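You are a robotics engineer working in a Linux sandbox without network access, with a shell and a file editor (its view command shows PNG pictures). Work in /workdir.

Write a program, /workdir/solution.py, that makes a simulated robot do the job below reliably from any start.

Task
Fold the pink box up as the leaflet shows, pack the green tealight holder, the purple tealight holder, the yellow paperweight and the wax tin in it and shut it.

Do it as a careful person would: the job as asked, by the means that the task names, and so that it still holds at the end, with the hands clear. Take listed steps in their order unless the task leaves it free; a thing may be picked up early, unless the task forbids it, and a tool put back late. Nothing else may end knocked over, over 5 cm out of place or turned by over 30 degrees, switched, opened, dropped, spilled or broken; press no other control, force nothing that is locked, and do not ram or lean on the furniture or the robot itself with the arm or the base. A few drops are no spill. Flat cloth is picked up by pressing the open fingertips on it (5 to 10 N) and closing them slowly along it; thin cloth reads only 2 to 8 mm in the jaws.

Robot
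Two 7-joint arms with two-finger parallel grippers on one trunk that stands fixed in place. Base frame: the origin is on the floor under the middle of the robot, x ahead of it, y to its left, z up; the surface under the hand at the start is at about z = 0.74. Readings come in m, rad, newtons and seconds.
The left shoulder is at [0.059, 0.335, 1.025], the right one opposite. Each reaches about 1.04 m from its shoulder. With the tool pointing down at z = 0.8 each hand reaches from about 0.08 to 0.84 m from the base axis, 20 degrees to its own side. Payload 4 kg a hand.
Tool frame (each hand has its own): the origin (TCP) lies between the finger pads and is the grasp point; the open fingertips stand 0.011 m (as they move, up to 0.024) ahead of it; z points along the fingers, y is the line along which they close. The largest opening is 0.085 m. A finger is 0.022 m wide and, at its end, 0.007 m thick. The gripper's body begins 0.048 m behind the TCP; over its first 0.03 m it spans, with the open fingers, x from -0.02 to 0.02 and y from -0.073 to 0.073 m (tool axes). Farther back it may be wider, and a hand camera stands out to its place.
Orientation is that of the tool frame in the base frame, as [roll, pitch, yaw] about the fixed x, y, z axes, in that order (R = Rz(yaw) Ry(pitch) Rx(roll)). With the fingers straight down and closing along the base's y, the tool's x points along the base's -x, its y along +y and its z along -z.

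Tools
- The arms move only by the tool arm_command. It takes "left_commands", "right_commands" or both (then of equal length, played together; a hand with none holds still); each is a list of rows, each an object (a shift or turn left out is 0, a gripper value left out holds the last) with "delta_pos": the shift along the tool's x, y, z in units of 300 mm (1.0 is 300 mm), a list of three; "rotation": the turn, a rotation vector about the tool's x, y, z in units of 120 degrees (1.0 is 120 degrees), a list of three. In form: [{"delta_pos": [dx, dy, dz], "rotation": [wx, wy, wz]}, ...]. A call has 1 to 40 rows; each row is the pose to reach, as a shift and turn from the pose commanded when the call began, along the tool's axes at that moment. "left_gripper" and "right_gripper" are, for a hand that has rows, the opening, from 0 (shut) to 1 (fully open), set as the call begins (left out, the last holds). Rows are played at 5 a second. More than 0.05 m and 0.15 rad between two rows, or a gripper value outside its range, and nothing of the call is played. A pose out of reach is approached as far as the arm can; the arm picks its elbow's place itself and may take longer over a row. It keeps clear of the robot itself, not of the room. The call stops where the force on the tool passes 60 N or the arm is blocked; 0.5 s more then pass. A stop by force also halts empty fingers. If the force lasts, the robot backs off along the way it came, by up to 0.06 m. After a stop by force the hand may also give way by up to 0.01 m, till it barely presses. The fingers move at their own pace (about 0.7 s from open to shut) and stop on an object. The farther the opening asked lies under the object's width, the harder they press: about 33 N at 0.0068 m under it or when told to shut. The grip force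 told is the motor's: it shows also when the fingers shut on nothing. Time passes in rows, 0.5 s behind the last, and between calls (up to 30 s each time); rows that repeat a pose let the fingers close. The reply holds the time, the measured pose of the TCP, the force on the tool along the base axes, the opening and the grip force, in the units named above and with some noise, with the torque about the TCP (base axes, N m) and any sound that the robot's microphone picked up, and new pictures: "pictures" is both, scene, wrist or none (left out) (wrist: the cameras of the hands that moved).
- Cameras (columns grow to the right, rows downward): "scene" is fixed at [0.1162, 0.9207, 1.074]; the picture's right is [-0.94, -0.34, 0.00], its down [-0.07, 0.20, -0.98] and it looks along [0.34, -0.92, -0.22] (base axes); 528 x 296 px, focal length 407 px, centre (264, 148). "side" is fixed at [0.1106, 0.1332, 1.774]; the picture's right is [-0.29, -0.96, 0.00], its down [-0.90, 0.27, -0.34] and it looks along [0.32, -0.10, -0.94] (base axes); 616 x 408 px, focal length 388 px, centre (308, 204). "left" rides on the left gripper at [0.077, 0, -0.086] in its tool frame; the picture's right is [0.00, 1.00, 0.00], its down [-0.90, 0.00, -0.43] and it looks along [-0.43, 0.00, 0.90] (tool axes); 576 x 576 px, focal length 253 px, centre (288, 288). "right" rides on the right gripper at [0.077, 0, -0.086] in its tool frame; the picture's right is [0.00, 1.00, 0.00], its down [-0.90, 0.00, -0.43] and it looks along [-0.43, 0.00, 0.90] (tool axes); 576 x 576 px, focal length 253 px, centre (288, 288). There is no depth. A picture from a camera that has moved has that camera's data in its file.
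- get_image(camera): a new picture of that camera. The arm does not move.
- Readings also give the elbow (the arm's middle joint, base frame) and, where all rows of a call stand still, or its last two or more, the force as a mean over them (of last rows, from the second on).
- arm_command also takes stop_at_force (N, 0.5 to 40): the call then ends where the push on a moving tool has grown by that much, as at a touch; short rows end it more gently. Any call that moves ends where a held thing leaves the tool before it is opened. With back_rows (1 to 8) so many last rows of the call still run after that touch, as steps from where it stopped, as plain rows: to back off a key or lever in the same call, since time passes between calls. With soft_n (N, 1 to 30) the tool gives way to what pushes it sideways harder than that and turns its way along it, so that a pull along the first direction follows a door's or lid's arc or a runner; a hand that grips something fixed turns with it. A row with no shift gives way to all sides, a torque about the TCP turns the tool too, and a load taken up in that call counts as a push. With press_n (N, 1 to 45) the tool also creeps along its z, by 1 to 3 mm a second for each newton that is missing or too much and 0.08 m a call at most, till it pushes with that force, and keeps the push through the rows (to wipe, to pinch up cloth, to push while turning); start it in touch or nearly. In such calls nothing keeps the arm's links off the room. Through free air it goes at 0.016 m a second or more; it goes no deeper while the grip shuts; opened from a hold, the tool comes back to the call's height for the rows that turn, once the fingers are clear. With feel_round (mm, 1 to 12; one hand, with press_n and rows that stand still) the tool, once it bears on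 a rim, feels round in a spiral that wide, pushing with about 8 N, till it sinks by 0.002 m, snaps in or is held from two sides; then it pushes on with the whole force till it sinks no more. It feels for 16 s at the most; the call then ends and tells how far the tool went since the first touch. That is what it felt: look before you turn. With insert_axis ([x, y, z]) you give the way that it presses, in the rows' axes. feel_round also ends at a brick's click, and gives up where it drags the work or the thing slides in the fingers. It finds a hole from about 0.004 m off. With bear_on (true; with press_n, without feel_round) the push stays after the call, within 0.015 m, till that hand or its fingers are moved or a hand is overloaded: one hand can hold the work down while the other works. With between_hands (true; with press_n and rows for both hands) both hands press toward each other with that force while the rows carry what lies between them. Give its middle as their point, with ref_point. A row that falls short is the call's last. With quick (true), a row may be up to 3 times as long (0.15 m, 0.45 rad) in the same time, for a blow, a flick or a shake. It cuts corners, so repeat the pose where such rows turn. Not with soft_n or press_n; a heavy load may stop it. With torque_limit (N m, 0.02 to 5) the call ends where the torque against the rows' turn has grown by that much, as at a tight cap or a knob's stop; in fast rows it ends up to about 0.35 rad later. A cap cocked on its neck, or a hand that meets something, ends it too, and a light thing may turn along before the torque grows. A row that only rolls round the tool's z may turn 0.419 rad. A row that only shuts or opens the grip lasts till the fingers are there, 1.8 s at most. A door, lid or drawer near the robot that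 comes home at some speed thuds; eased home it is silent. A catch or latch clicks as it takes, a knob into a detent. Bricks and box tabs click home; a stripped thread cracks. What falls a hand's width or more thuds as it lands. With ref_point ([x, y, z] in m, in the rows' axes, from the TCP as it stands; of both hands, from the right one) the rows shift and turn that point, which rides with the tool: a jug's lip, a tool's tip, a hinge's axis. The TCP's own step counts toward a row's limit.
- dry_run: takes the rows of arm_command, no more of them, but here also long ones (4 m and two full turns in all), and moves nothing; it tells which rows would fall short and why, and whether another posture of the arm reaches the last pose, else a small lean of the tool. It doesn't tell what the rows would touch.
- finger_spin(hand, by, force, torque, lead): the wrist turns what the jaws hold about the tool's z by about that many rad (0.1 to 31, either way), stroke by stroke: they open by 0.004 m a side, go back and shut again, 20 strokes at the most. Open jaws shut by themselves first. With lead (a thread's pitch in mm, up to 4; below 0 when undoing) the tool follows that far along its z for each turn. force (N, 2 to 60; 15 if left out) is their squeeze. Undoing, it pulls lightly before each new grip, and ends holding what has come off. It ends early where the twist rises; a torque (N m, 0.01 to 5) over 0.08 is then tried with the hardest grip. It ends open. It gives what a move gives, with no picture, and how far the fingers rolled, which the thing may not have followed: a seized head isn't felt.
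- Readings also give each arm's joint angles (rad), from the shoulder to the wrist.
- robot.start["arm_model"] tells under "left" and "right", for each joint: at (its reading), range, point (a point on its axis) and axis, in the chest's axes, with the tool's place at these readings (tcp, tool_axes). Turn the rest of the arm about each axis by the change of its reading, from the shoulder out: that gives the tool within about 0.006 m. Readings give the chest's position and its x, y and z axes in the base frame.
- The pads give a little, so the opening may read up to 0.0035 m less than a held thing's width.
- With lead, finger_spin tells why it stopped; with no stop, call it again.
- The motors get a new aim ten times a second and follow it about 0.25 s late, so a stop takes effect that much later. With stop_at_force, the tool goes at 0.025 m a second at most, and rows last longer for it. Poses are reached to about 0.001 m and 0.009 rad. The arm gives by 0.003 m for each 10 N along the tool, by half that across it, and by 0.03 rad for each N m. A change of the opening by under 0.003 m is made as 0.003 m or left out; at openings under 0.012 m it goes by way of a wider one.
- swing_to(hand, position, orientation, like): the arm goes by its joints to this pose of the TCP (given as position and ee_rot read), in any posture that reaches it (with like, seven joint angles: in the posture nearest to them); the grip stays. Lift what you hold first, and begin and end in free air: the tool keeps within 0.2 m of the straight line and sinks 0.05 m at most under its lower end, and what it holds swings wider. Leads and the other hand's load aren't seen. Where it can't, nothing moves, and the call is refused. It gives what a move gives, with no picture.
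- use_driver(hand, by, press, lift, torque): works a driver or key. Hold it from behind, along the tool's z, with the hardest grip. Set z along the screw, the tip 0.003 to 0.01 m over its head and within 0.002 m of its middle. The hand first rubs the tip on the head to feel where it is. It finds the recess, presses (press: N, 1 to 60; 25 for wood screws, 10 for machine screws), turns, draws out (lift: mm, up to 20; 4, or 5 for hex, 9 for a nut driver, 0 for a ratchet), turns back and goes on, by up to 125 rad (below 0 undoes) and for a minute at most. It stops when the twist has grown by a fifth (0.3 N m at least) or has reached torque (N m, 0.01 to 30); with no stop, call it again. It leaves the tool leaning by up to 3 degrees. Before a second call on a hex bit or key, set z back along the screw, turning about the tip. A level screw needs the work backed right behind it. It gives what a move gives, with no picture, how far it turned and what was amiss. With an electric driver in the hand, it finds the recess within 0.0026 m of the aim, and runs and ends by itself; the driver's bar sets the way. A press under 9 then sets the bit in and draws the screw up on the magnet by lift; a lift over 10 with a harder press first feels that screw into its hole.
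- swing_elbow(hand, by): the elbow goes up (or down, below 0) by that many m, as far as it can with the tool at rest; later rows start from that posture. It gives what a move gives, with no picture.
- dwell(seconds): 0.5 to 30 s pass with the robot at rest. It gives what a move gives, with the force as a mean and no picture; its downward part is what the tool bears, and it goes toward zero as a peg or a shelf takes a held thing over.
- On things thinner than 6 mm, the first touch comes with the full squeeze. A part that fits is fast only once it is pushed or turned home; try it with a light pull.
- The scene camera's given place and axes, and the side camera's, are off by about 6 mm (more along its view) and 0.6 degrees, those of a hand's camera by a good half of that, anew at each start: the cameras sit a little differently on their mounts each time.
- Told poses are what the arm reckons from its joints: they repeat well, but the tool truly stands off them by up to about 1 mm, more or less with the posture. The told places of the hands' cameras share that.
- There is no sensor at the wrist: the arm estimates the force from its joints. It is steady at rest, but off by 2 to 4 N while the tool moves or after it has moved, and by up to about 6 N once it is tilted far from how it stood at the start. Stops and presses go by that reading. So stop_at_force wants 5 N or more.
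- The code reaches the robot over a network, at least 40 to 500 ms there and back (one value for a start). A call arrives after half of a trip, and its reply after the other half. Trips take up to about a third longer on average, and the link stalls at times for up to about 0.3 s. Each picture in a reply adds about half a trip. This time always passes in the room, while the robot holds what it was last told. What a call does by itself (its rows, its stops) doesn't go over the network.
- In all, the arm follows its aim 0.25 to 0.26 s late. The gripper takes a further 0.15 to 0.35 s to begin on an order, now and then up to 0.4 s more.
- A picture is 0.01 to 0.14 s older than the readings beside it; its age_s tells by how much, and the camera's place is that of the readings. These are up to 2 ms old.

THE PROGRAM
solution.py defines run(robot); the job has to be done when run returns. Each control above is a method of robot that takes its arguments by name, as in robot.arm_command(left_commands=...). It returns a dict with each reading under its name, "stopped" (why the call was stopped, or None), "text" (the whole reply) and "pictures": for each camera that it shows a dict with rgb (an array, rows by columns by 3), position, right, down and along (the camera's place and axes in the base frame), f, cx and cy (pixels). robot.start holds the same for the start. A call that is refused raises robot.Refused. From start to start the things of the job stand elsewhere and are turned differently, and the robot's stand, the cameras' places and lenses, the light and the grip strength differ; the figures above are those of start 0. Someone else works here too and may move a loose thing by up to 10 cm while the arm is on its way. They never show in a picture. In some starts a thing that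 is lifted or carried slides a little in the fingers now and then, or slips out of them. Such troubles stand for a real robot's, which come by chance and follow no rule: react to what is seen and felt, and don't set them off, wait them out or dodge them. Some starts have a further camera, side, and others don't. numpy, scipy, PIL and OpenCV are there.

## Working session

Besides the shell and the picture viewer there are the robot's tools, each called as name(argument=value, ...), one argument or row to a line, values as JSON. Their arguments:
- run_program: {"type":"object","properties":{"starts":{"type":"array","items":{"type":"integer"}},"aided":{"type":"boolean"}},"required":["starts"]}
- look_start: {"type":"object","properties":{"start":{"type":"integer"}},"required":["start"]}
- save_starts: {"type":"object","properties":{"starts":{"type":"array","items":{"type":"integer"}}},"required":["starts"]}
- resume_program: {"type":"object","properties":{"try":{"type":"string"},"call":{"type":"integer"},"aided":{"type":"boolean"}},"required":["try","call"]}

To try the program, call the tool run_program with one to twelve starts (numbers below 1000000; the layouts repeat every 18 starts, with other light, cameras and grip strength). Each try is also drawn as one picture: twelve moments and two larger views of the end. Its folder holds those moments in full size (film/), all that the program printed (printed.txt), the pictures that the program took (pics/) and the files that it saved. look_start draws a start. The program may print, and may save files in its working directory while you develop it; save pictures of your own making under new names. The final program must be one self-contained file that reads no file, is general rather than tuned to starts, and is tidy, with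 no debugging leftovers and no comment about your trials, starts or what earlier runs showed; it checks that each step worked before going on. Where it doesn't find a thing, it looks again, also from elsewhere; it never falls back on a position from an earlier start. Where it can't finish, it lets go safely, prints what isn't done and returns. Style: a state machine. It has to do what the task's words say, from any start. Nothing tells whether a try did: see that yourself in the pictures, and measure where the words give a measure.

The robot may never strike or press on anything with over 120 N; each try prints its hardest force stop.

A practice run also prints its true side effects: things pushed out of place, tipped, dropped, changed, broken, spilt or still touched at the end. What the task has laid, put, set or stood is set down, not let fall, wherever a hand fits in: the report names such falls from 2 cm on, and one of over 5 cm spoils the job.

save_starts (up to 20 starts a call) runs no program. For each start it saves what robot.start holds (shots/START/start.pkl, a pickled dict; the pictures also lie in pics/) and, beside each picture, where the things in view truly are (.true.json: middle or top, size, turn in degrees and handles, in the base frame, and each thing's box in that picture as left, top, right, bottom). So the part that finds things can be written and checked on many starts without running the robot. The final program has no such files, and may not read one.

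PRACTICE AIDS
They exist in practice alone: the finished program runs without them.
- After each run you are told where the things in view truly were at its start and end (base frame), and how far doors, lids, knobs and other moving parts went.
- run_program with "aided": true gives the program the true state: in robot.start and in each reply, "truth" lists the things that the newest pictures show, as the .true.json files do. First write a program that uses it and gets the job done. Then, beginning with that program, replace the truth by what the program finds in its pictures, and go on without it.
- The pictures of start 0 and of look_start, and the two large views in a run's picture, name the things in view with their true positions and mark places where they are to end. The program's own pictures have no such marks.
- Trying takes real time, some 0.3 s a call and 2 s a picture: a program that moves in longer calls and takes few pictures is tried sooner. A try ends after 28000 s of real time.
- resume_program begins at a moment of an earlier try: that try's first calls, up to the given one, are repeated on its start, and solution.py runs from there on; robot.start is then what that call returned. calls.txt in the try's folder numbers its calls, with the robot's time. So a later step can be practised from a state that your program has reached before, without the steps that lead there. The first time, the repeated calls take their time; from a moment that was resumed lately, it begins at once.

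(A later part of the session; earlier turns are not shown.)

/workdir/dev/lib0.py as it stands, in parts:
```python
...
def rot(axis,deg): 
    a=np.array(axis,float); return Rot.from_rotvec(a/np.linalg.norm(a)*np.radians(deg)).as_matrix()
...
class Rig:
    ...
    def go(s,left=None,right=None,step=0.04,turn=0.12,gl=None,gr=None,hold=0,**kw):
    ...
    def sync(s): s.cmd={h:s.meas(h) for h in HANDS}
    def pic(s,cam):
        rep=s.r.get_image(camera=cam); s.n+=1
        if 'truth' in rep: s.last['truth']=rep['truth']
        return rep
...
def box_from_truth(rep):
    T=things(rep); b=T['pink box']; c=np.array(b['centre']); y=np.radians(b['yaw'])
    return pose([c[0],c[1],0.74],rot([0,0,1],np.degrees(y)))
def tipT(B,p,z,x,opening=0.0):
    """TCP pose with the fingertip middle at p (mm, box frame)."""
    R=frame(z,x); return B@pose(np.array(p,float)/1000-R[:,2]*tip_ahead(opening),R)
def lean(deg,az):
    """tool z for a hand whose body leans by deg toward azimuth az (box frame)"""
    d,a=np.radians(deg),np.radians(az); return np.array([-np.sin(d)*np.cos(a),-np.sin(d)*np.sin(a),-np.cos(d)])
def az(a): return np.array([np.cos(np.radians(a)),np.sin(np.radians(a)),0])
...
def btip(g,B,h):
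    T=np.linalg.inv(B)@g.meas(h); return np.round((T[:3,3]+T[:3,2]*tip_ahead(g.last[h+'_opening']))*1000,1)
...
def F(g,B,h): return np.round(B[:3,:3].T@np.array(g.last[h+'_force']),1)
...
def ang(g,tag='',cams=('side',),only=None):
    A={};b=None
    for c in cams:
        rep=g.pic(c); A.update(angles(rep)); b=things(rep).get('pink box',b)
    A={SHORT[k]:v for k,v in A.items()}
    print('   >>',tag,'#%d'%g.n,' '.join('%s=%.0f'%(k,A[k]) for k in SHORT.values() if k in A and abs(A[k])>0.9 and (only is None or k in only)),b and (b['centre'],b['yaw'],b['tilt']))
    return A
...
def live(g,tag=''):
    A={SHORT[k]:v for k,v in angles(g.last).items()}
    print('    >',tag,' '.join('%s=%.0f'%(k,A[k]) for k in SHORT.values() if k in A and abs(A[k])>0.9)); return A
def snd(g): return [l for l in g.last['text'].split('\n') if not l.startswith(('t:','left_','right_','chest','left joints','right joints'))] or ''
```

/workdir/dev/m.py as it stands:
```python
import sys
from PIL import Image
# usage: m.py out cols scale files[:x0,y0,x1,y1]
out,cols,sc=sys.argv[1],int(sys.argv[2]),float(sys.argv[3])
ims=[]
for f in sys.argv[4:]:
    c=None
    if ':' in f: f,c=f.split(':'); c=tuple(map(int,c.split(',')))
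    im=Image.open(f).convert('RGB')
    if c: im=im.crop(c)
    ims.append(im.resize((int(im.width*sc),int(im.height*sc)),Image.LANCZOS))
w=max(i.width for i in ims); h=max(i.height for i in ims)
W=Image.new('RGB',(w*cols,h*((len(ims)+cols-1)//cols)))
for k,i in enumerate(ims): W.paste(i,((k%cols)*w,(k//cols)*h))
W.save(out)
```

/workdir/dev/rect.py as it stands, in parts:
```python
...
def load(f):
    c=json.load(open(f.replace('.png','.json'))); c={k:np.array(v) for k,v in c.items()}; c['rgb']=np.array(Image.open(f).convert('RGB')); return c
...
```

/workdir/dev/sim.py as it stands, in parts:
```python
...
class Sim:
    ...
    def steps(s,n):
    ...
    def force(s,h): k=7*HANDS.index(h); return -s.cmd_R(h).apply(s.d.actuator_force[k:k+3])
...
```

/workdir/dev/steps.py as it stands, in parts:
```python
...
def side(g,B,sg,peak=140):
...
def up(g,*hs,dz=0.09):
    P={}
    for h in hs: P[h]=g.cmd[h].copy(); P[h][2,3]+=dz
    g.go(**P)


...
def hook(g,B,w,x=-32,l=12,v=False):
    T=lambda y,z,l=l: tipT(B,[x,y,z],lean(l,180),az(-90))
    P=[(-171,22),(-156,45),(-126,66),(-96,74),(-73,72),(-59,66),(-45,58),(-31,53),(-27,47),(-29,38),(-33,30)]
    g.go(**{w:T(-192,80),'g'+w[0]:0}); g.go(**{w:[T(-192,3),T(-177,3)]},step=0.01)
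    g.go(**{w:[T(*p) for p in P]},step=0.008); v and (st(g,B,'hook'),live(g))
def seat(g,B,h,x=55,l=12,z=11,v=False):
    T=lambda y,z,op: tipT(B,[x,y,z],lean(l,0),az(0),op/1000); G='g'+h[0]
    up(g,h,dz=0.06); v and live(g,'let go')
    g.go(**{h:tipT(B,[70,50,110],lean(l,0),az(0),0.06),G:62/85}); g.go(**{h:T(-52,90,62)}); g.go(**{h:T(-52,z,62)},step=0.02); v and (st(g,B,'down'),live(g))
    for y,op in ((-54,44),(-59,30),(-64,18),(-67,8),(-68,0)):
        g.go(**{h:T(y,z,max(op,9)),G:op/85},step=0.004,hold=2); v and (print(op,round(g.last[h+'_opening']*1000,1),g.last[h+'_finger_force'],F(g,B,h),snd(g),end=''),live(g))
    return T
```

resume_program(
  try="022_start7",
  call=77,
  aided=true,
)

```text
start 7: the program ran to its end; ended at 205 s after 21 calls; force stops 0; side effects: none; picture: runs/024_start7/film.png
truly, at the start (base frame, m): pink box middle [0.427, 0.036, 0.741], turned -103.0 degrees; green tealight holder middle [0.514, 0.244, 0.751], turned 124.0 degrees; pink box inside top [0.429, 0.035, 0.743], turned -103.0 degrees; purple tealight holder middle [0.476, -0.268, 0.751], turned -67.0 degrees; yellow paperweight middle [0.383, -0.204, 0.749], turned 157.0 degrees; wax tin middle [0.367, 0.279, 0.749], turned -1.0 degrees; pink box right back ear middle [0.495, -0.094, 0.741], turned to 0.0 degrees (shut 90.0, open 0.0); pink box right lid wing middle [0.59, -0.106, 0.741], turned to 0.0 degrees (shut 90.0, open 0.0); pink box left side middle [0.453, 0.144, 0.741], turned to 0.0 degrees (shut 90.0, open 0.0); pink box left front ear middle [0.358, 0.166, 0.741], turned to -0.0 degrees (shut 90.0, open 0.0); pink box left back ear middle [0.546, 0.122, 0.741], turned to 0.0 degrees (shut 90.0, open 0.0); pink box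 right side middle [0.402, -0.073, 0.741], turned to 0.0 degrees (shut 90.0, open 0.0); pink box back wall middle [0.521, 0.014, 0.741], turned to -0.0 degrees (shut 90.0, open 0.0); pink box lid middle [0.61, -0.007, 0.741], turned to 0.0 degrees (shut 90.0, open 0.0); pink box left lid wing middle [0.635, 0.09, 0.741], turned to 0.0 degrees (shut 90.0, open 0.0); pink box lid flap middle [0.694, -0.027, 0.741], turned to 0.0 degrees (shut 90.0, open 0.0)
truly, at the end (base frame, m): pink box middle [0.434, 0.043, 0.742], turned -103.0 degrees; green tealight holder middle [0.514, 0.244, 0.751], turned 124.0 degrees; pink box inside top [0.436, 0.042, 0.743], turned -103.0 degrees; purple tealight holder middle [0.476, -0.268, 0.751], turned -67.0 degrees; yellow paperweight middle [0.383, -0.204, 0.749], turned 157.0 degrees; wax tin middle [0.367, 0.279, 0.749], turned -1.0 degrees; pink box wall top middle [0.368, 0.058, 0.791], turned to 78.1 degrees (shut 90.0, open 0.0); pink box right front ear middle [0.355, 0.002, 0.767], turned to 89.6 degrees (shut 90.0, open 0.0); pink box inner wall middle [0.371, 0.058, 0.768], turned to 100.9 degrees (shut 90.0, open 0.0); pink box front wall middle [0.364, 0.059, 0.766], turned to 89.5 degrees (shut 90.0, open 0.0); pink box right side middle [0.414, -0.042, 0.766], turned to 88.6 degrees (shut 90.0, open 0.0); pink box left side middle [0.454, 0.128, 0.766], turned to 88.6 degrees (shut 90.0, open 0.0); pink box left back ear middle [0.516, 0.085, 0.767], turned to 85.8 degrees (shut 90.0, open 0.0); pink box right back ear middle [0.488, -0.031, 0.767], turned to 87.5 degrees (shut 90.0, open 0.0); pink box back wall middle [0.528, 0.021, 0.742], turned to 0.0 degrees (shut 90.0, open 0.0); pink box lid middle [0.617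, 0.0, 0.742], turned to -0.1 degrees (shut 90.0, open 0.0)
truly, parts that move: pink box right back ear turns from 90 (shut) to 0 (open) degrees: 0 at the start, 0 to 90.3 on the way, 87.5 at the end; pink box right lid wing turns from 90 (shut) to 0 (open) degrees: 0 at the start, 0 to 0 on the way, 0 at the end; pink box left side turns from 90 (shut) to 0 (open) degrees: 0 at the start, 0 to 92 on the way, 88.6 at the end; pink box left front ear turns from 90 (shut) to 0 (open) degrees: -0 at the start, -0 to 89.6 on the way, 89.6 at the end; pink box left back ear turns from 90 (shut) to 0 (open) degrees: 0 at the start, 0 to 87.5 on the way, 85.8 at the end; pink box right side turns from 90 (shut) to 0 (open) degrees: 0 at the start, 0 to 92 on the way, 88.6 at the end; pink box back wall turns from 90 (shut) to 0 (open) degrees: -0 at the start, -0 to 2.5 on the way, 0 at the end; pink box lid turns from 90 (shut) to 0 (open) degrees: 0 at the start, -0.1 to 0 on the way, -0.1 at the end
[0.434 0.042]
 #2 l[-41.6 -70.3  84. ] F[ 0.   0.4 -0.2] r[-1.5 71.  40.9] F[-0.2 -2.  16.9] 
hook #6 l[-31.6 -29.6  32.4] F[0.3 1.1 4.3] r[-0.8 70.3 39.4] F[ 0.4 -1.9 15.4] 
    >  Ls=92 Rs=92 LF=90 RF=90 LB=88 RB=90 fw=90 top=94 in=36
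   >>  #7 Ls=92 Rs=92 LF=90 RF=90 LB=88 RB=90 fw=90 top=95 in=36 ([0.435, 0.042, 0.741], -103.0, 0)
  STOP stopped in row 2 (right hand): the held thing left the tool; the commanded pose is now the
    > let go Ls=91 Rs=91 LF=90 RF=90 LB=86 RB=88 fw=90 top=97 in=30
down #11 l[-31.8 -28.4  33.3] F[-1.   1.2  2. ] r[ 54.8 -51.8  10.5] F[ 1.8 -0.8  1.7] 
    >  Ls=90 Rs=90 LF=90 RF=90 LB=86 RB=88 fw=90 top=97 in=29
44 49.3 10.0 [ 1.1 -1.5 -0.2]     >  Ls=90 Rs=90 LF=90 RF=90 LB=86 RB=88 fw=88 top=95 in=32
30 32.6 6.6 [ 1.5 -2.1  1.4]     >  Ls=90 Rs=90 LF=90 RF=90 LB=86 RB=88 fw=88 top=94 in=58
18 23.1 15.4 [ 3.  -2.5  0.7]     >  Ls=89 Rs=89 LF=90 RF=90 LB=86 RB=88 fw=89 top=87 in=76 bw=2
8 18.0 17.4 [ 1.7 -1.2  1.1]     >  Ls=88 Rs=88 LF=90 RF=90 LB=86 RB=88 fw=89 top=76 in=94 bw=2
0 16.7 15.4 [ 1.9 -0.6  0.3]     >  Ls=88 Rs=88 LF=90 RF=90 LB=86 RB=88 fw=89 top=74 in=97 bw=2

    >  Ls=89 Rs=89 LF=90 RF=90 LB=86 RB=88 fw=90 top=77 in=102
   >> end #21 Ls=89 Rs=89 LF=90 RF=90 LB=86 RB=88 fw=90 top=78 in=101 ([0.434, 0.043, 0.742], -103.0, 0)
```

```bash
cd /workdir; grep "!" runs/024_start7/log.txt | cut -c1-200; tail -14 runs/024_start7/calls.txt | tr '\n' ';'; ls runs/024_start7/pics; python3 dev/m.py dev/a.png 2 1 runs/024_start7/pics/*_left.png runs/024_start7/pics/*_right.png runs/024_start7/film/10*.png runs/024_start7/film/11*.png
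```

```text
   ! stopped in row 2 (right hand): the held thing left the tool; the commanded pose is now the measured one
85 187.1 s arm_command;86 190.7 s arm_command;87 192.0 s arm_command;88 193.6 s arm_command;89 195.1 s arm_command;90 196.7 s arm_command;91 198.2 s arm_command;92 199.6 s arm_command;93 201.1 s arm_command;94 202.4 s arm_command;95 203.9 s arm_command;96 204.2 s get_image;97 204.6 s get_image;98 205.0 s get_image;105_side.json
105_side.png
112_side.json
112_side.png
125_side.json
125_side.png
126_left.json
126_left.png
127_right.json
127_right.png
```

View /workdir/dev/a.png

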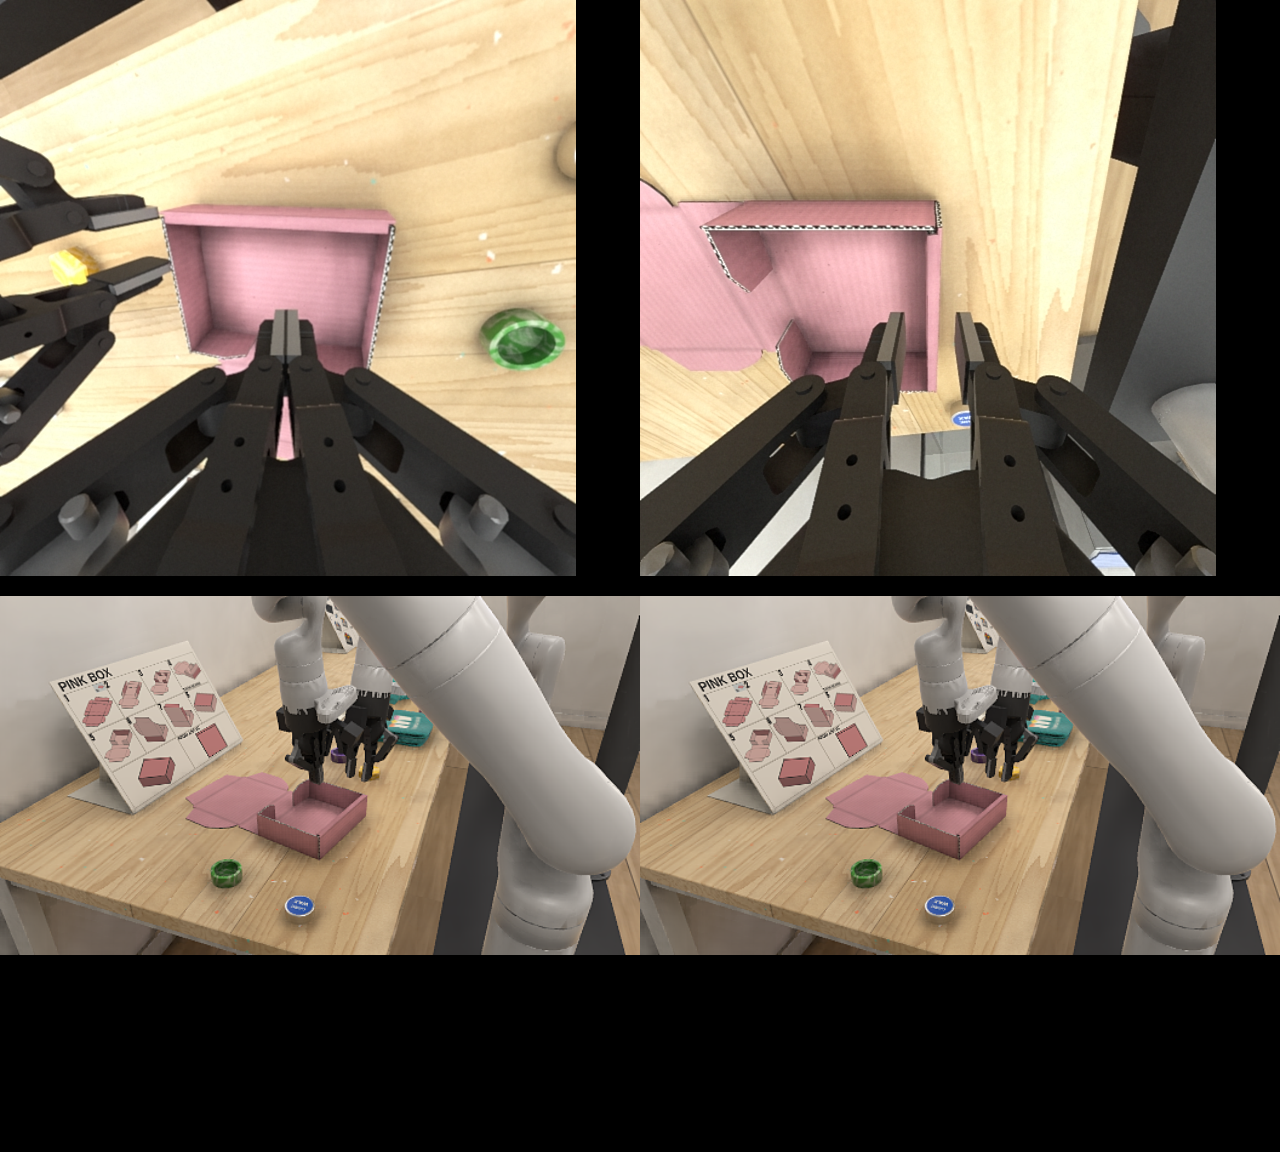

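```bash
cd /workdir
cat > dev/e5.py <<'E'
def run(robot):
    g=Rig(robot); B=box_from_truth(g.pic('side')); g.pic('right'); g.pic('left'); g.pic('scene'); print(g.last['right_opening'],g.last['right_finger_force'])
    T=lambda y,z,op: tipT(B,[55,y,z],lean(12,0),az(0),op/1000)
    g.go(right=T(-66,11,25),gr=25/85,hold=3); live(g); print(snd(g)); g.sync()
    up(g,'left'); g.go(left=tipT(B,[-150,0,130],lean(0,0),az(-90)))
    g.go(right=T(-68,11,25),gr=0,hold=4); live(g); print(snd(g),g.last['right_opening'],g.last['right_finger_force']); g.pic('right')
    g.go(right=T(-66,11,25),gr=25/85,hold=3); g.sync(); up(g,'right'); B=box_from_truth(g.pic('side'))
    H=lambda z:tipT(B,[0,-68,z],lean(0,0),az(90))
    g.go(right=H(90),gr=0); g.go(right=H(58))
    for z in (50,46,42,38): g.go(right=H(z),step=.003); print(z,btip(g,B,'right'),F(g,B,'right'),snd(g),end=''); live(g)
    g.go(right=H(120)); ang(g,'end',('side','right')); print(g.last['text'][-300:])
E
cat dev/lib0.py dev/steps.py dev/e5.py > solution.py
```

```text
(no output)
```

resume_program(
  try="024_start7",
  call=93,
  aided=true,
)

```text
start 7: the program ran to its end; ended at 224 s after 21 calls; force stops 0; side effects: none; picture: runs/025_start7/film.png
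truly, at the start (base frame, m): pink box middle [0.427, 0.036, 0.741], turned -103.0 degrees; green tealight holder middle [0.514, 0.244, 0.751], turned 124.0 degrees; pink box inside top [0.429, 0.035, 0.743], turned -103.0 degrees; purple tealight holder middle [0.476, -0.268, 0.751], turned -67.0 degrees; yellow paperweight middle [0.383, -0.204, 0.749], turned 157.0 degrees; wax tin middle [0.367, 0.279, 0.749], turned -1.0 degrees; pink box right back ear middle [0.495, -0.094, 0.741], turned to 0.0 degrees (shut 90.0, open 0.0); pink box right lid wing middle [0.59, -0.106, 0.741], turned to 0.0 degrees (shut 90.0, open 0.0); pink box left side middle [0.453, 0.144, 0.741], turned to 0.0 degrees (shut 90.0, open 0.0); pink box left front ear middle [0.358, 0.166, 0.741], turned to -0.0 degrees (shut 90.0, open 0.0); pink box left back ear middle [0.546, 0.122, 0.741], turned to 0.0 degrees (shut 90.0, open 0.0); pink box right side middle [0.402, -0.073, 0.741], turned to 0.0 degrees (shut 90.0, open 0.0); pink box back wall middle [0.521, 0.014, 0.741], turned to -0.0 degrees (shut 90.0, open 0.0); pink box lid middle [0.61, -0.007, 0.741], turned to 0.0 degrees (shut 90.0, open 0.0); pink box left lid wing middle [0.635, 0.09, 0.741], turned to 0.0 degrees (shut 90.0, open 0.0); pink box lid flap middle [0.694, -0.027, 0.741], turned to 0.0 degrees (shut 90.0, open 0.0)
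truly, at the end (base frame, m): pink box middle [0.435, 0.043, 0.742], turned -103.0 degrees; green tealight holder middle [0.514, 0.244, 0.751], turned 124.0 degrees; pink box inside top [0.437, 0.043, 0.743], turned -103.0 degrees; purple tealight holder middle [0.476, -0.268, 0.751], turned -67.0 degrees; yellow paperweight middle [0.383, -0.204, 0.749], turned 157.0 degrees; wax tin middle [0.367, 0.279, 0.749], turned -1.0 degrees; pink box wall top middle [0.368, 0.059, 0.791], turned to 88.9 degrees (shut 90.0, open 0.0); pink box inner wall middle [0.372, 0.058, 0.767], turned to 90.3 degrees (shut 90.0, open 0.0); pink box front wall middle [0.365, 0.06, 0.766], turned to 89.4 degrees (shut 90.0, open 0.0); pink box left front ear middle [0.382, 0.115, 0.766], turned to 89.6 degrees (shut 90.0, open 0.0); pink box left side middle [0.455, 0.128, 0.766], turned to 89.2 degrees (shut 90.0, open 0.0); pink box right side middle [0.415, -0.041, 0.766], turned to 89.2 degrees (shut 90.0, open 0.0); pink box left back ear middle [0.517, 0.085, 0.766], turned to 85.8 degrees (shut 90.0, open 0.0); pink box right back ear middle [0.489, -0.03, 0.766], turned to 87.4 degrees (shut 90.0, open 0.0); pink box back wall middle [0.529, 0.021, 0.742], turned to -0.0 degrees (shut 90.0, open 0.0); pink box left lid wing middle [0.643, 0.097, 0.742], turned to 0.2 degrees (shut 90.0, open 0.0)
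truly, parts that move: pink box right back ear turns from 90 (shut) to 0 (open) degrees: 0 at the start, 0 to 90.3 on the way, 87.4 at the end; pink box right lid wing turns from 90 (shut) to 0 (open) degrees: 0 at the start, 0 to 0 on the way, 0 at the end; pink box left side turns from 90 (shut) to 0 (open) degrees: 0 at the start, 0 to 92 on the way, 89.2 at the end; pink box left front ear turns from 90 (shut) to 0 (open) degrees: -0 at the start, -0 to 90.6 on the way, 89.6 at the end; pink box left back ear turns from 90 (shut) to 0 (open) degrees: 0 at the start, 0 to 87.5 on the way, 85.8 at the end; pink box right side turns from 90 (shut) to 0 (open) degrees: 0 at the start, 0 to 92 on the way, 89.2 at the end; pink box back wall turns from 90 (shut) to 0 (open) degrees: -0 at the start, -0.8 to 2.5 on the way, -0 at the end; pink box lid turns from 90 (shut) to 0 (open) degrees: 0 at the start, -0.1 to 0 on the way, -0.1 at the end
0.0167 15.1
    >  Ls=88 Rs=88 LF=90 RF=90 LB=86 RB=88 fw=90 top=74 in=105

    >  Ls=89 Rs=89 LF=90 RF=90 LB=86 RB=87 fw=90 top=77 in=103
 0.0095 25.6
50 [ -0.5 -67.4  53. ] [1.5 1.3 4. ] ['heard: click, click']    >  Ls=89 Rs=89 LF=90 RF=90 LB=86 RB=87 fw=90 top=81 in=98
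46 [ -0.6 -67.1  52.6] [ 3.8  0.8 13. ]     >  Ls=89 Rs=89 LF=90 RF=90 LB=86 RB=87 fw=90 top=81 in=98
42 [ -1.  -66.6  52. ] [ 5.1  0.5 17.5]     >  Ls=89 Rs=89 LF=90 RF=90 LB=86 RB=87 fw=90 top=84 in=95
38 [ -1.1 -66.3  51.6] [ 7.6 -0.8 25.4]     >  Ls=89 Rs=89 LF=91 RF=91 LB=86 RB=87 fw=90 top=88 in=91
   >> end #21 Ls=89 Rs=89 LF=90 RF=90 LB=86 RB=87 fw=89 top=89 in=90 ([0.435, 0.043, 0.742], -103.0, 0)
ght_finger_force: 19.1
right_joint angles: [1.056, 0.607, 0.255, 1.573, -0.171, 0.988, -0.977]
right_elbow: [0.1841, -0.1228, 1.369]
right joints allow a turn about the tool's z of: [2.793, -5.061]
chest position: [-0.0002, 0.0, 1.0248]
chest axes: [[1.0, 0.0, 0.0], [0.0, 1.0, 0.0], [0.0, 0.0, 1.0]]
```

```bash
cd /workdir; ls runs/025_start7/pics; P=runs/025_start7/pics; set -- $(ls $P/*_right.png); python3 dev/m.py dev/a.png 3 1.4 $1:130,150,450,520 $2:130,150,450,520 $(ls $P/*_left.png | head -1):0,100,320,470
```

```text
124_side.json
124_side.png
125_right.json
125_right.png
126_left.json
126_left.png
127_scene.json
127_scene.png
132_right.json
132_right.png
135_side.json
135_side.png
144_side.json
144_side.png
145_right.json
145_right.png
```

View /workdir/dev/a.png

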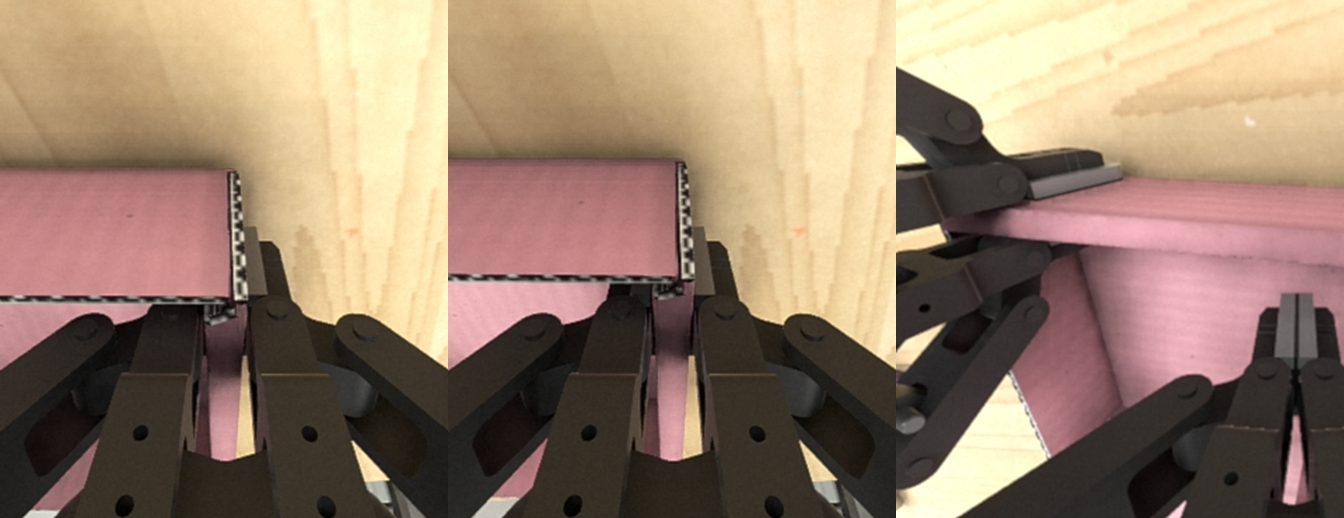

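```bash
cd /workdir
tail -5 runs/025_start7/calls.txt; cat > dev/e5.py <<'E'
def run(robot):
    g=Rig(robot); B=box_from_truth(g.pic('side')); h='right'
    def T(y,z,op,l=0): return tipT(B,[55,y,z],rot([1,0,0],l)@lean(12,0),az(0),op/1000)
    def say(t): print(t,round(g.last[h+'_opening']*1000,1),g.last[h+'_finger_force'],F(g,B,h),snd(g),end=''); return live(g)
    g.go(right=[T(-52,9,62),T(-60,9,30),T(-66,9,15)],gr=0,hold=4); say('shut'); g.pic('left')
    for l in (5,10,0,-5,0): g.go(right=T(-66,9,15,l),hold=1); say(l)
    for op in (8,12,16,0): g.go(right=T(-66,9,15),gr=op/85,hold=3); say(op)
E
cat dev/lib0.py dev/steps.py dev/e5.py > solution.py
```

```text
110 220.8 s arm_command
111 221.9 s arm_command
112 223.3 s arm_command
113 223.6 s get_image
114 224.0 s get_image
```

resume_program(
  try="024_start7",
  call=88,
  aided=true,
)

```text
start 7: the program ran to its end; ended at 210 s after 12 calls; force stops 0; side effects: post box front is still touched; post box inner is still touched; picture: runs/026_start7/film.png
truly, at the start (base frame, m): pink box middle [0.427, 0.036, 0.741], turned -103.0 degrees; green tealight holder middle [0.514, 0.244, 0.751], turned 124.0 degrees; pink box inside top [0.429, 0.035, 0.743], turned -103.0 degrees; purple tealight holder middle [0.476, -0.268, 0.751], turned -67.0 degrees; yellow paperweight middle [0.383, -0.204, 0.749], turned 157.0 degrees; wax tin middle [0.367, 0.279, 0.749], turned -1.0 degrees; pink box right back ear middle [0.495, -0.094, 0.741], turned to 0.0 degrees (shut 90.0, open 0.0); pink box right lid wing middle [0.59, -0.106, 0.741], turned to 0.0 degrees (shut 90.0, open 0.0); pink box left side middle [0.453, 0.144, 0.741], turned to 0.0 degrees (shut 90.0, open 0.0);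 pink box left front ear middle [0.358, 0.166, 0.741], turned to -0.0 degrees (shut 90.0, open 0.0); pink box left back ear middle [0.546, 0.122, 0.741], turned to 0.0 degrees (shut 90.0, open 0.0); pink box right side middle [0.402, -0.073, 0.741], turned to 0.0 degrees (shut 90.0, open 0.0); pink box back wall middle [0.521, 0.014, 0.741], turned to -0.0 degrees (shut 90.0, open 0.0); pink box lid middle [0.61, -0.007, 0.741], turned to 0.0 degrees (shut 90.0, open 0.0); pink box left lid wing middle [0.635, 0.09, 0.741], turned to 0.0 degrees (shut 90.0, open 0.0); pink box lid flap middle [0.694, -0.027, 0.741], turned to 0.0 degrees (shut 90.0, open 0.0)
truly, at the end (base frame, m): pink box middle [0.438, 0.042, 0.742], turned -103.0 degrees; green tealight holder middle [0.514, 0.244, 0.751], turned 124.0 degrees; pink box inside top [0.439, 0.041, 0.743], turned -103.0 degrees; purple tealight holder middle [0.476, -0.268, 0.751], turned -67.0 degrees; wax tin middle [0.367, 0.279, 0.749], turned -1.0 degrees; pink box right front ear middle [0.358, 0.001, 0.767], turned to 89.6 degrees (shut 90.0, open 0.0); pink box wall top middle [0.371, 0.057, 0.791], turned to 77.1 degrees (shut 90.0, open 0.0); pink box left front ear middle [0.384, 0.113, 0.767], turned to 89.6 degrees (shut 90.0, open 0.0); pink box inner wall middle [0.374, 0.056, 0.768], turned to 103.3 degrees (shut 90.0, open 0.0); pink box front wall middle [0.368, 0.058, 0.766], turned to 89.7 degrees (shut 90.0, open 0.0); pink box left side middle [0.457, 0.126, 0.766], turned to 88.6 degrees (shut 90.0, open 0.0); pink box right side middle [0.418, -0.043, 0.766], turned to 88.6 degrees (shut 90.0, open 0.0); pink box left back ear middle [0.52, 0.084, 0.767], turned to 85.8 degrees (shut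 90.0, open 0.0); pink box right back ear middle [0.492, -0.032, 0.767], turned to 87.4 degrees (shut 90.0, open 0.0); pink box back wall middle [0.531, 0.02, 0.742], turned to 0.0 degrees (shut 90.0, open 0.0); pink box lid middle [0.62, -0.001, 0.742], turned to -0.0 degrees (shut 90.0, open 0.0)
truly, parts that move: pink box right back ear turns from 90 (shut) to 0 (open) degrees: 0 at the start, 0 to 90.3 on the way, 87.4 at the end; pink box right lid wing turns from 90 (shut) to 0 (open) degrees: 0 at the start, 0 to 0 on the way, 0 at the end; pink box left side turns from 90 (shut) to 0 (open) degrees: 0 at the start, 0 to 92 on the way, 88.6 at the end; pink box left front ear turns from 90 (shut) to 0 (open) degrees: -0 at the start, -0 to 90 on the way, 89.6 at the end; pink box left back ear turns from 90 (shut) to 0 (open) degrees: 0 at the start, 0 to 87.5 on the way, 85.8 at the end; pink box right side turns from 90 (shut) to 0 (open) degrees: 0 at the start, 0 to 92 on the way, 88.6 at the end; pink box back wall turns from 90 (shut) to 0 (open) degrees: -0 at the start, -1.3 to 1.2 on the way, 0 at the end; pink box lid turns from 90 (shut) to 0 (open) degrees: 0 at the start, -0.1 to 0 on the way, -0 at the end
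  STOP stopped in row 6 (right hand): the held thing left the tool; the commanded pose is now the
shut 19.7 10.4 [2.9 1.6 4.1] ['stopped in row 6 (right hand): the held thing left the tool; the commanded pose is now the measured one']    >  Ls=88 Rs=88 LF=90 RF=90 LB=86 RB=88 fw=89 top=80 in=88
5 9.2 23.4 [ 2.7 -1.   3.6]     >  Ls=88 Rs=88 LF=90 RF=90 LB=86 RB=88 fw=90 top=72 in=108 bw=-1
10 9.2 22.8 [1.3 0.7 4.5]     >  Ls=88 Rs=88 LF=90 RF=90 LB=86 RB=88 fw=90 top=72 in=108 bw=-1
0 9.2 22.9 [-0.3 -0.7  2.1]     >  Ls=88 Rs=88 LF=90 RF=90 LB=86 RB=88 fw=90 top=72 in=108
-5 9.9 24.0 [ 2.4 -0.5  6.4]     >  Ls=88 Rs=88 LF=90 RF=90 LB=86 RB=88 fw=90 top=74 in=106 bw=1
0 9.2 22.7 [ 2.  -0.5  0.4]     >  Ls=89 Rs=89 LF=90 RF=90 LB=86 RB=88 fw=90 top=75 in=106
8 9.5 3.4 [ 1.5 -1.4  0.4]     >  Ls=88 Rs=88 LF=90 RF=90 LB=86 RB=87 fw=90 top=76 in=104
12 11.9 0.0 [ 1.5 -1.5  0.7]     >  Ls=88 Rs=88 LF=90 RF=90 LB=86 RB=87 fw=90 top=76 in=102
16 16.0 0.0 [ 1.4 -1.2  0.4]     >  Ls=88 Rs=88 LF=90 RF=90 LB=86 RB=87 fw=90 top=76 in=102
0 9.2 25.1 [ 1.6 -1.4  0.6]     >  Ls=89 Rs=89 LF=90 RF=90 LB=86 RB=87 fw=90 top=77 in=103
```

```bash
cd /workdir
cat dev/rect.py | head -30; ls pics runs/00[2-9]*/pics | head -80 | tr '\n' ' '
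```

```text
import numpy as np, json, cv2, sys
from PIL import Image, ImageDraw
def load(f):
    c=json.load(open(f.replace('.png','.json'))); c={k:np.array(v) for k,v in c.items()}; c['rgb']=np.array(Image.open(f).convert('RGB')); return c
def rectify(c,cx,cy,yaw,x0,x1,y0,y1,s,z=0.743):
    X,Y=np.meshgrid(np.arange(x0,x1,1/s),np.arange(y1,y0,-1/s)); a=np.radians(yaw)
    P=np.stack([cx+(X*np.cos(a)-Y*np.sin(a))/1000,cy+(X*np.sin(a)+Y*np.cos(a))/1000,X*0+z],-1)-c['position']
    d=P@c['along']; u=c['cx']-0.5+c['f']*(P@c['right'])/d; v=c['cy']-0.5+c['f']*(P@c['down'])/d
    return cv2.remap(c['rgb'],u.astype('f'),v.astype('f'),cv2.INTER_CUBIC)
if __name__=='__main__':
    ims=[]
    for f,y0,y1 in (('runs/003_start17/pics/004_right.png',-190,-40),('runs/003_start17/pics/002_right.png',40,190)):
        im=Image.fromarray(rectify(load(f),0.443,-0.035,-88.2,-150,150,y0,y1,5)); d=ImageDraw.Draw(im)
        for x in range(-150,151,10): d.line([( (x+150)*5,0),((x+150)*5,12 if x%50 else 30)],fill=(0,0,0))
        for y in range(y0,y1+1,10): d.line([(0,(y1-y)*5),(15,(y1-y)*5)],fill=(0,0,0)); d.text((18,(y1-y)*5-5),str(y),fill=(0,0,0))
        ims.append(np.array(im))
    Image.fromarray(np.vstack(ims[::-1])).save('dev/a.png')
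pics:  runs/002_start17/pics: 000_left.json 000_left.png 000_right.json 000_right.png 000_scene.json 000_scene.png 000_side.json 000_side.png  runs/003_start17/pics: 000_left.json 000_left.png 000_right.json 000_right.png 000_scene.json 000_scene.png 000_side.json 000_side.png 001_left.json 001_left.png 001_right.json 001_right.png 002_right.json 002_right.png 004_right.json 004_right.png 007_left.json 007_left.png 008_left.json 008_left.png  runs/004_start17/pics: 000_left.json 000_left.png 000_right.json 000_right.png 000_scene.json 000_scene.png 000_side.json 000_side.png 014_side.json 014_side.png 016_side.json 016_side.png 019_side.json 019_side.png 021_side.json 021_side.png 023_side.json 023_side.png 024_left.json 024_left.png 026_scene.json 026_scene.png  runs/005_start17/pics: 000_left.json 000_left.png 000_right.json 000_right.png 000_scene.json 000_scene.png 000_side.json 000_side.png 084_left.json 084_left.png 087_right.json 087_right.png 090_right.json 090_right.png 092_right.json 092_right.png 095_right.json 095_right.png  runs/006_start17/pics: 000_left.json 
```

```bash
cd /workdir; python3 dev/m.py dev/a.png 3 0.6 runs/003_start17/pics/00[1278]_*.png
```

```text
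(no output)
```

View /workdir/dev/a.png

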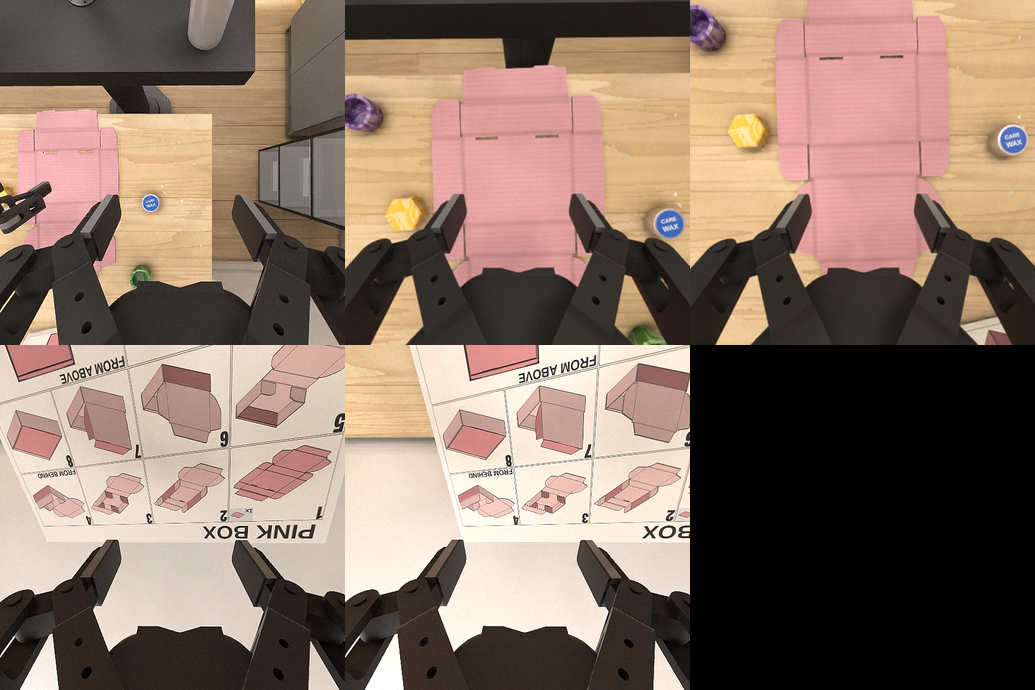

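```bash
cd /workdir; python3 - <<'E'
import json,glob,numpy as np
for s in range(18):
    T={}
    for f in glob.glob(f'shots/{s}/pics/*.true.json'):
        for t in json.load(open(f))['things']: T[t['name']]=t
    b=T['pink box']; c=np.array(b['centre'][:2]); a=np.radians(b['yaw']); R=np.array([[np.cos(a),-np.sin(a)],[np.sin(a),np.cos(a)]])
    it=[(R.T@(np.array(T[n]['centre'][:2])-c)*1000).round().astype(int).tolist() if n in T else None for n in ('green tealight holder','purple tealight holder','yellow paperweight','wax tin')]
    print(s,c,b['yaw'],'flap',(c+R@[0,.294]).round(2),'front',(c+R@[0,-.177]).round(2),it,'side' if glob.glob(f'shots/{s}/pics/*side.png') else '')
E
```

```text
0 [0.583 0.092] 104.0 flap [0.3  0.02] front [0.75 0.13] [[265, -43], [-127, 334], [-273, 134], [245, 167]] side
1 [ 0.383 -0.089] -72.0 flap [0.66 0.  ] front [ 0.21 -0.14] [[-275, 30], [211, -125], [247, 13], [-198, 135]] side
2 [ 0.41  -0.066] -101.0 flap [ 0.7  -0.12] front [ 0.24 -0.03] [[-206, 149], [291, 159], [343, -23], [-196, -160]] side
3 [0.441 0.016] -95.0 flap [ 0.73 -0.01] front [0.26 0.03] [[-266, -67], [279, -17], [171, 194], [-215, 71]] side
4 [ 0.522 -0.041] -92.0 flap [ 0.82 -0.05] front [ 0.35 -0.03] [[-267, -170], [-143, -213], [183, -94], [-208, -24]] side
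5 [0.513 0.056] -75.0 flap [0.8  0.13] front [0.34 0.01] [[-261, -15], [266, -155], [189, -132], [-223, 198]] side
6 [ 0.405 -0.029] -61.0 flap [0.66 0.11] front [ 0.25 -0.11] [[-248, 172], [205, -105], [226, 34], [-216, 23]] side
7 [0.427 0.036] -103.0 flap [ 0.71 -0.03] front [0.25 0.08] [[-222, 38], [285, 116], [244, 11], [-223, -113]] side
8 [0.51  0.003] -108.0 flap [ 0.79 -0.09] front [0.34 0.06] [[-235, 82], [216, 141], [347, 76], [-206, -105]] side
9 [0.483 0.058] -77.0 flap [0.77 0.12] front [0.31 0.02] [[-278, -24], [141, -199], [212, -90], [-197, -40]] side
10 [0.507 0.036] -84.0 flap [0.8  0.07] front [0.33 0.02] [[-215, -54], [267, 86], [332, -26], [-218, 95]] side
11 [ 0.493 -0.002] -71.0 flap [0.77 0.09] front [ 0.33 -0.06] [[-325, -8], [184, 153], [304, 62], [-268, 112]] side
12 [ 0.565 -0.034] -43.0 flap [0.77 0.18] front [ 0.44 -0.16] [[-309, 72], [287, 80], [167, -53], [-179, 16]] side
13 [0.486 0.017] -104.0 flap [ 0.77 -0.05] front [0.31 0.06] [[-227, 40], [212, 20], [295, 67], [-168, -176]] side
14 [ 0.502 -0.031] -60.0 flap [0.76 0.12] front [ 0.35 -0.12] [[-223, 9], [15, -246], [198, -186], [-243, 193]] side
15 [0.578 0.003] -51.0 flap [0.81 0.19] front [ 0.44 -0.11] [[-191, -50], [240, 58], [301, -32], [-259, 39]] side
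16 [ 0.379 -0.018] -78.0 flap [0.67 0.04] front [ 0.21 -0.05] [[-262, 63], [193, -101], [294, 100], [-256, 201]] side
17 [ 0.443 -0.035] -88.0 flap [ 0.74 -0.02] front [ 0.27 -0.04] [[-189, 266], [237, -109], [175, 47], [-222, 75]] side
```

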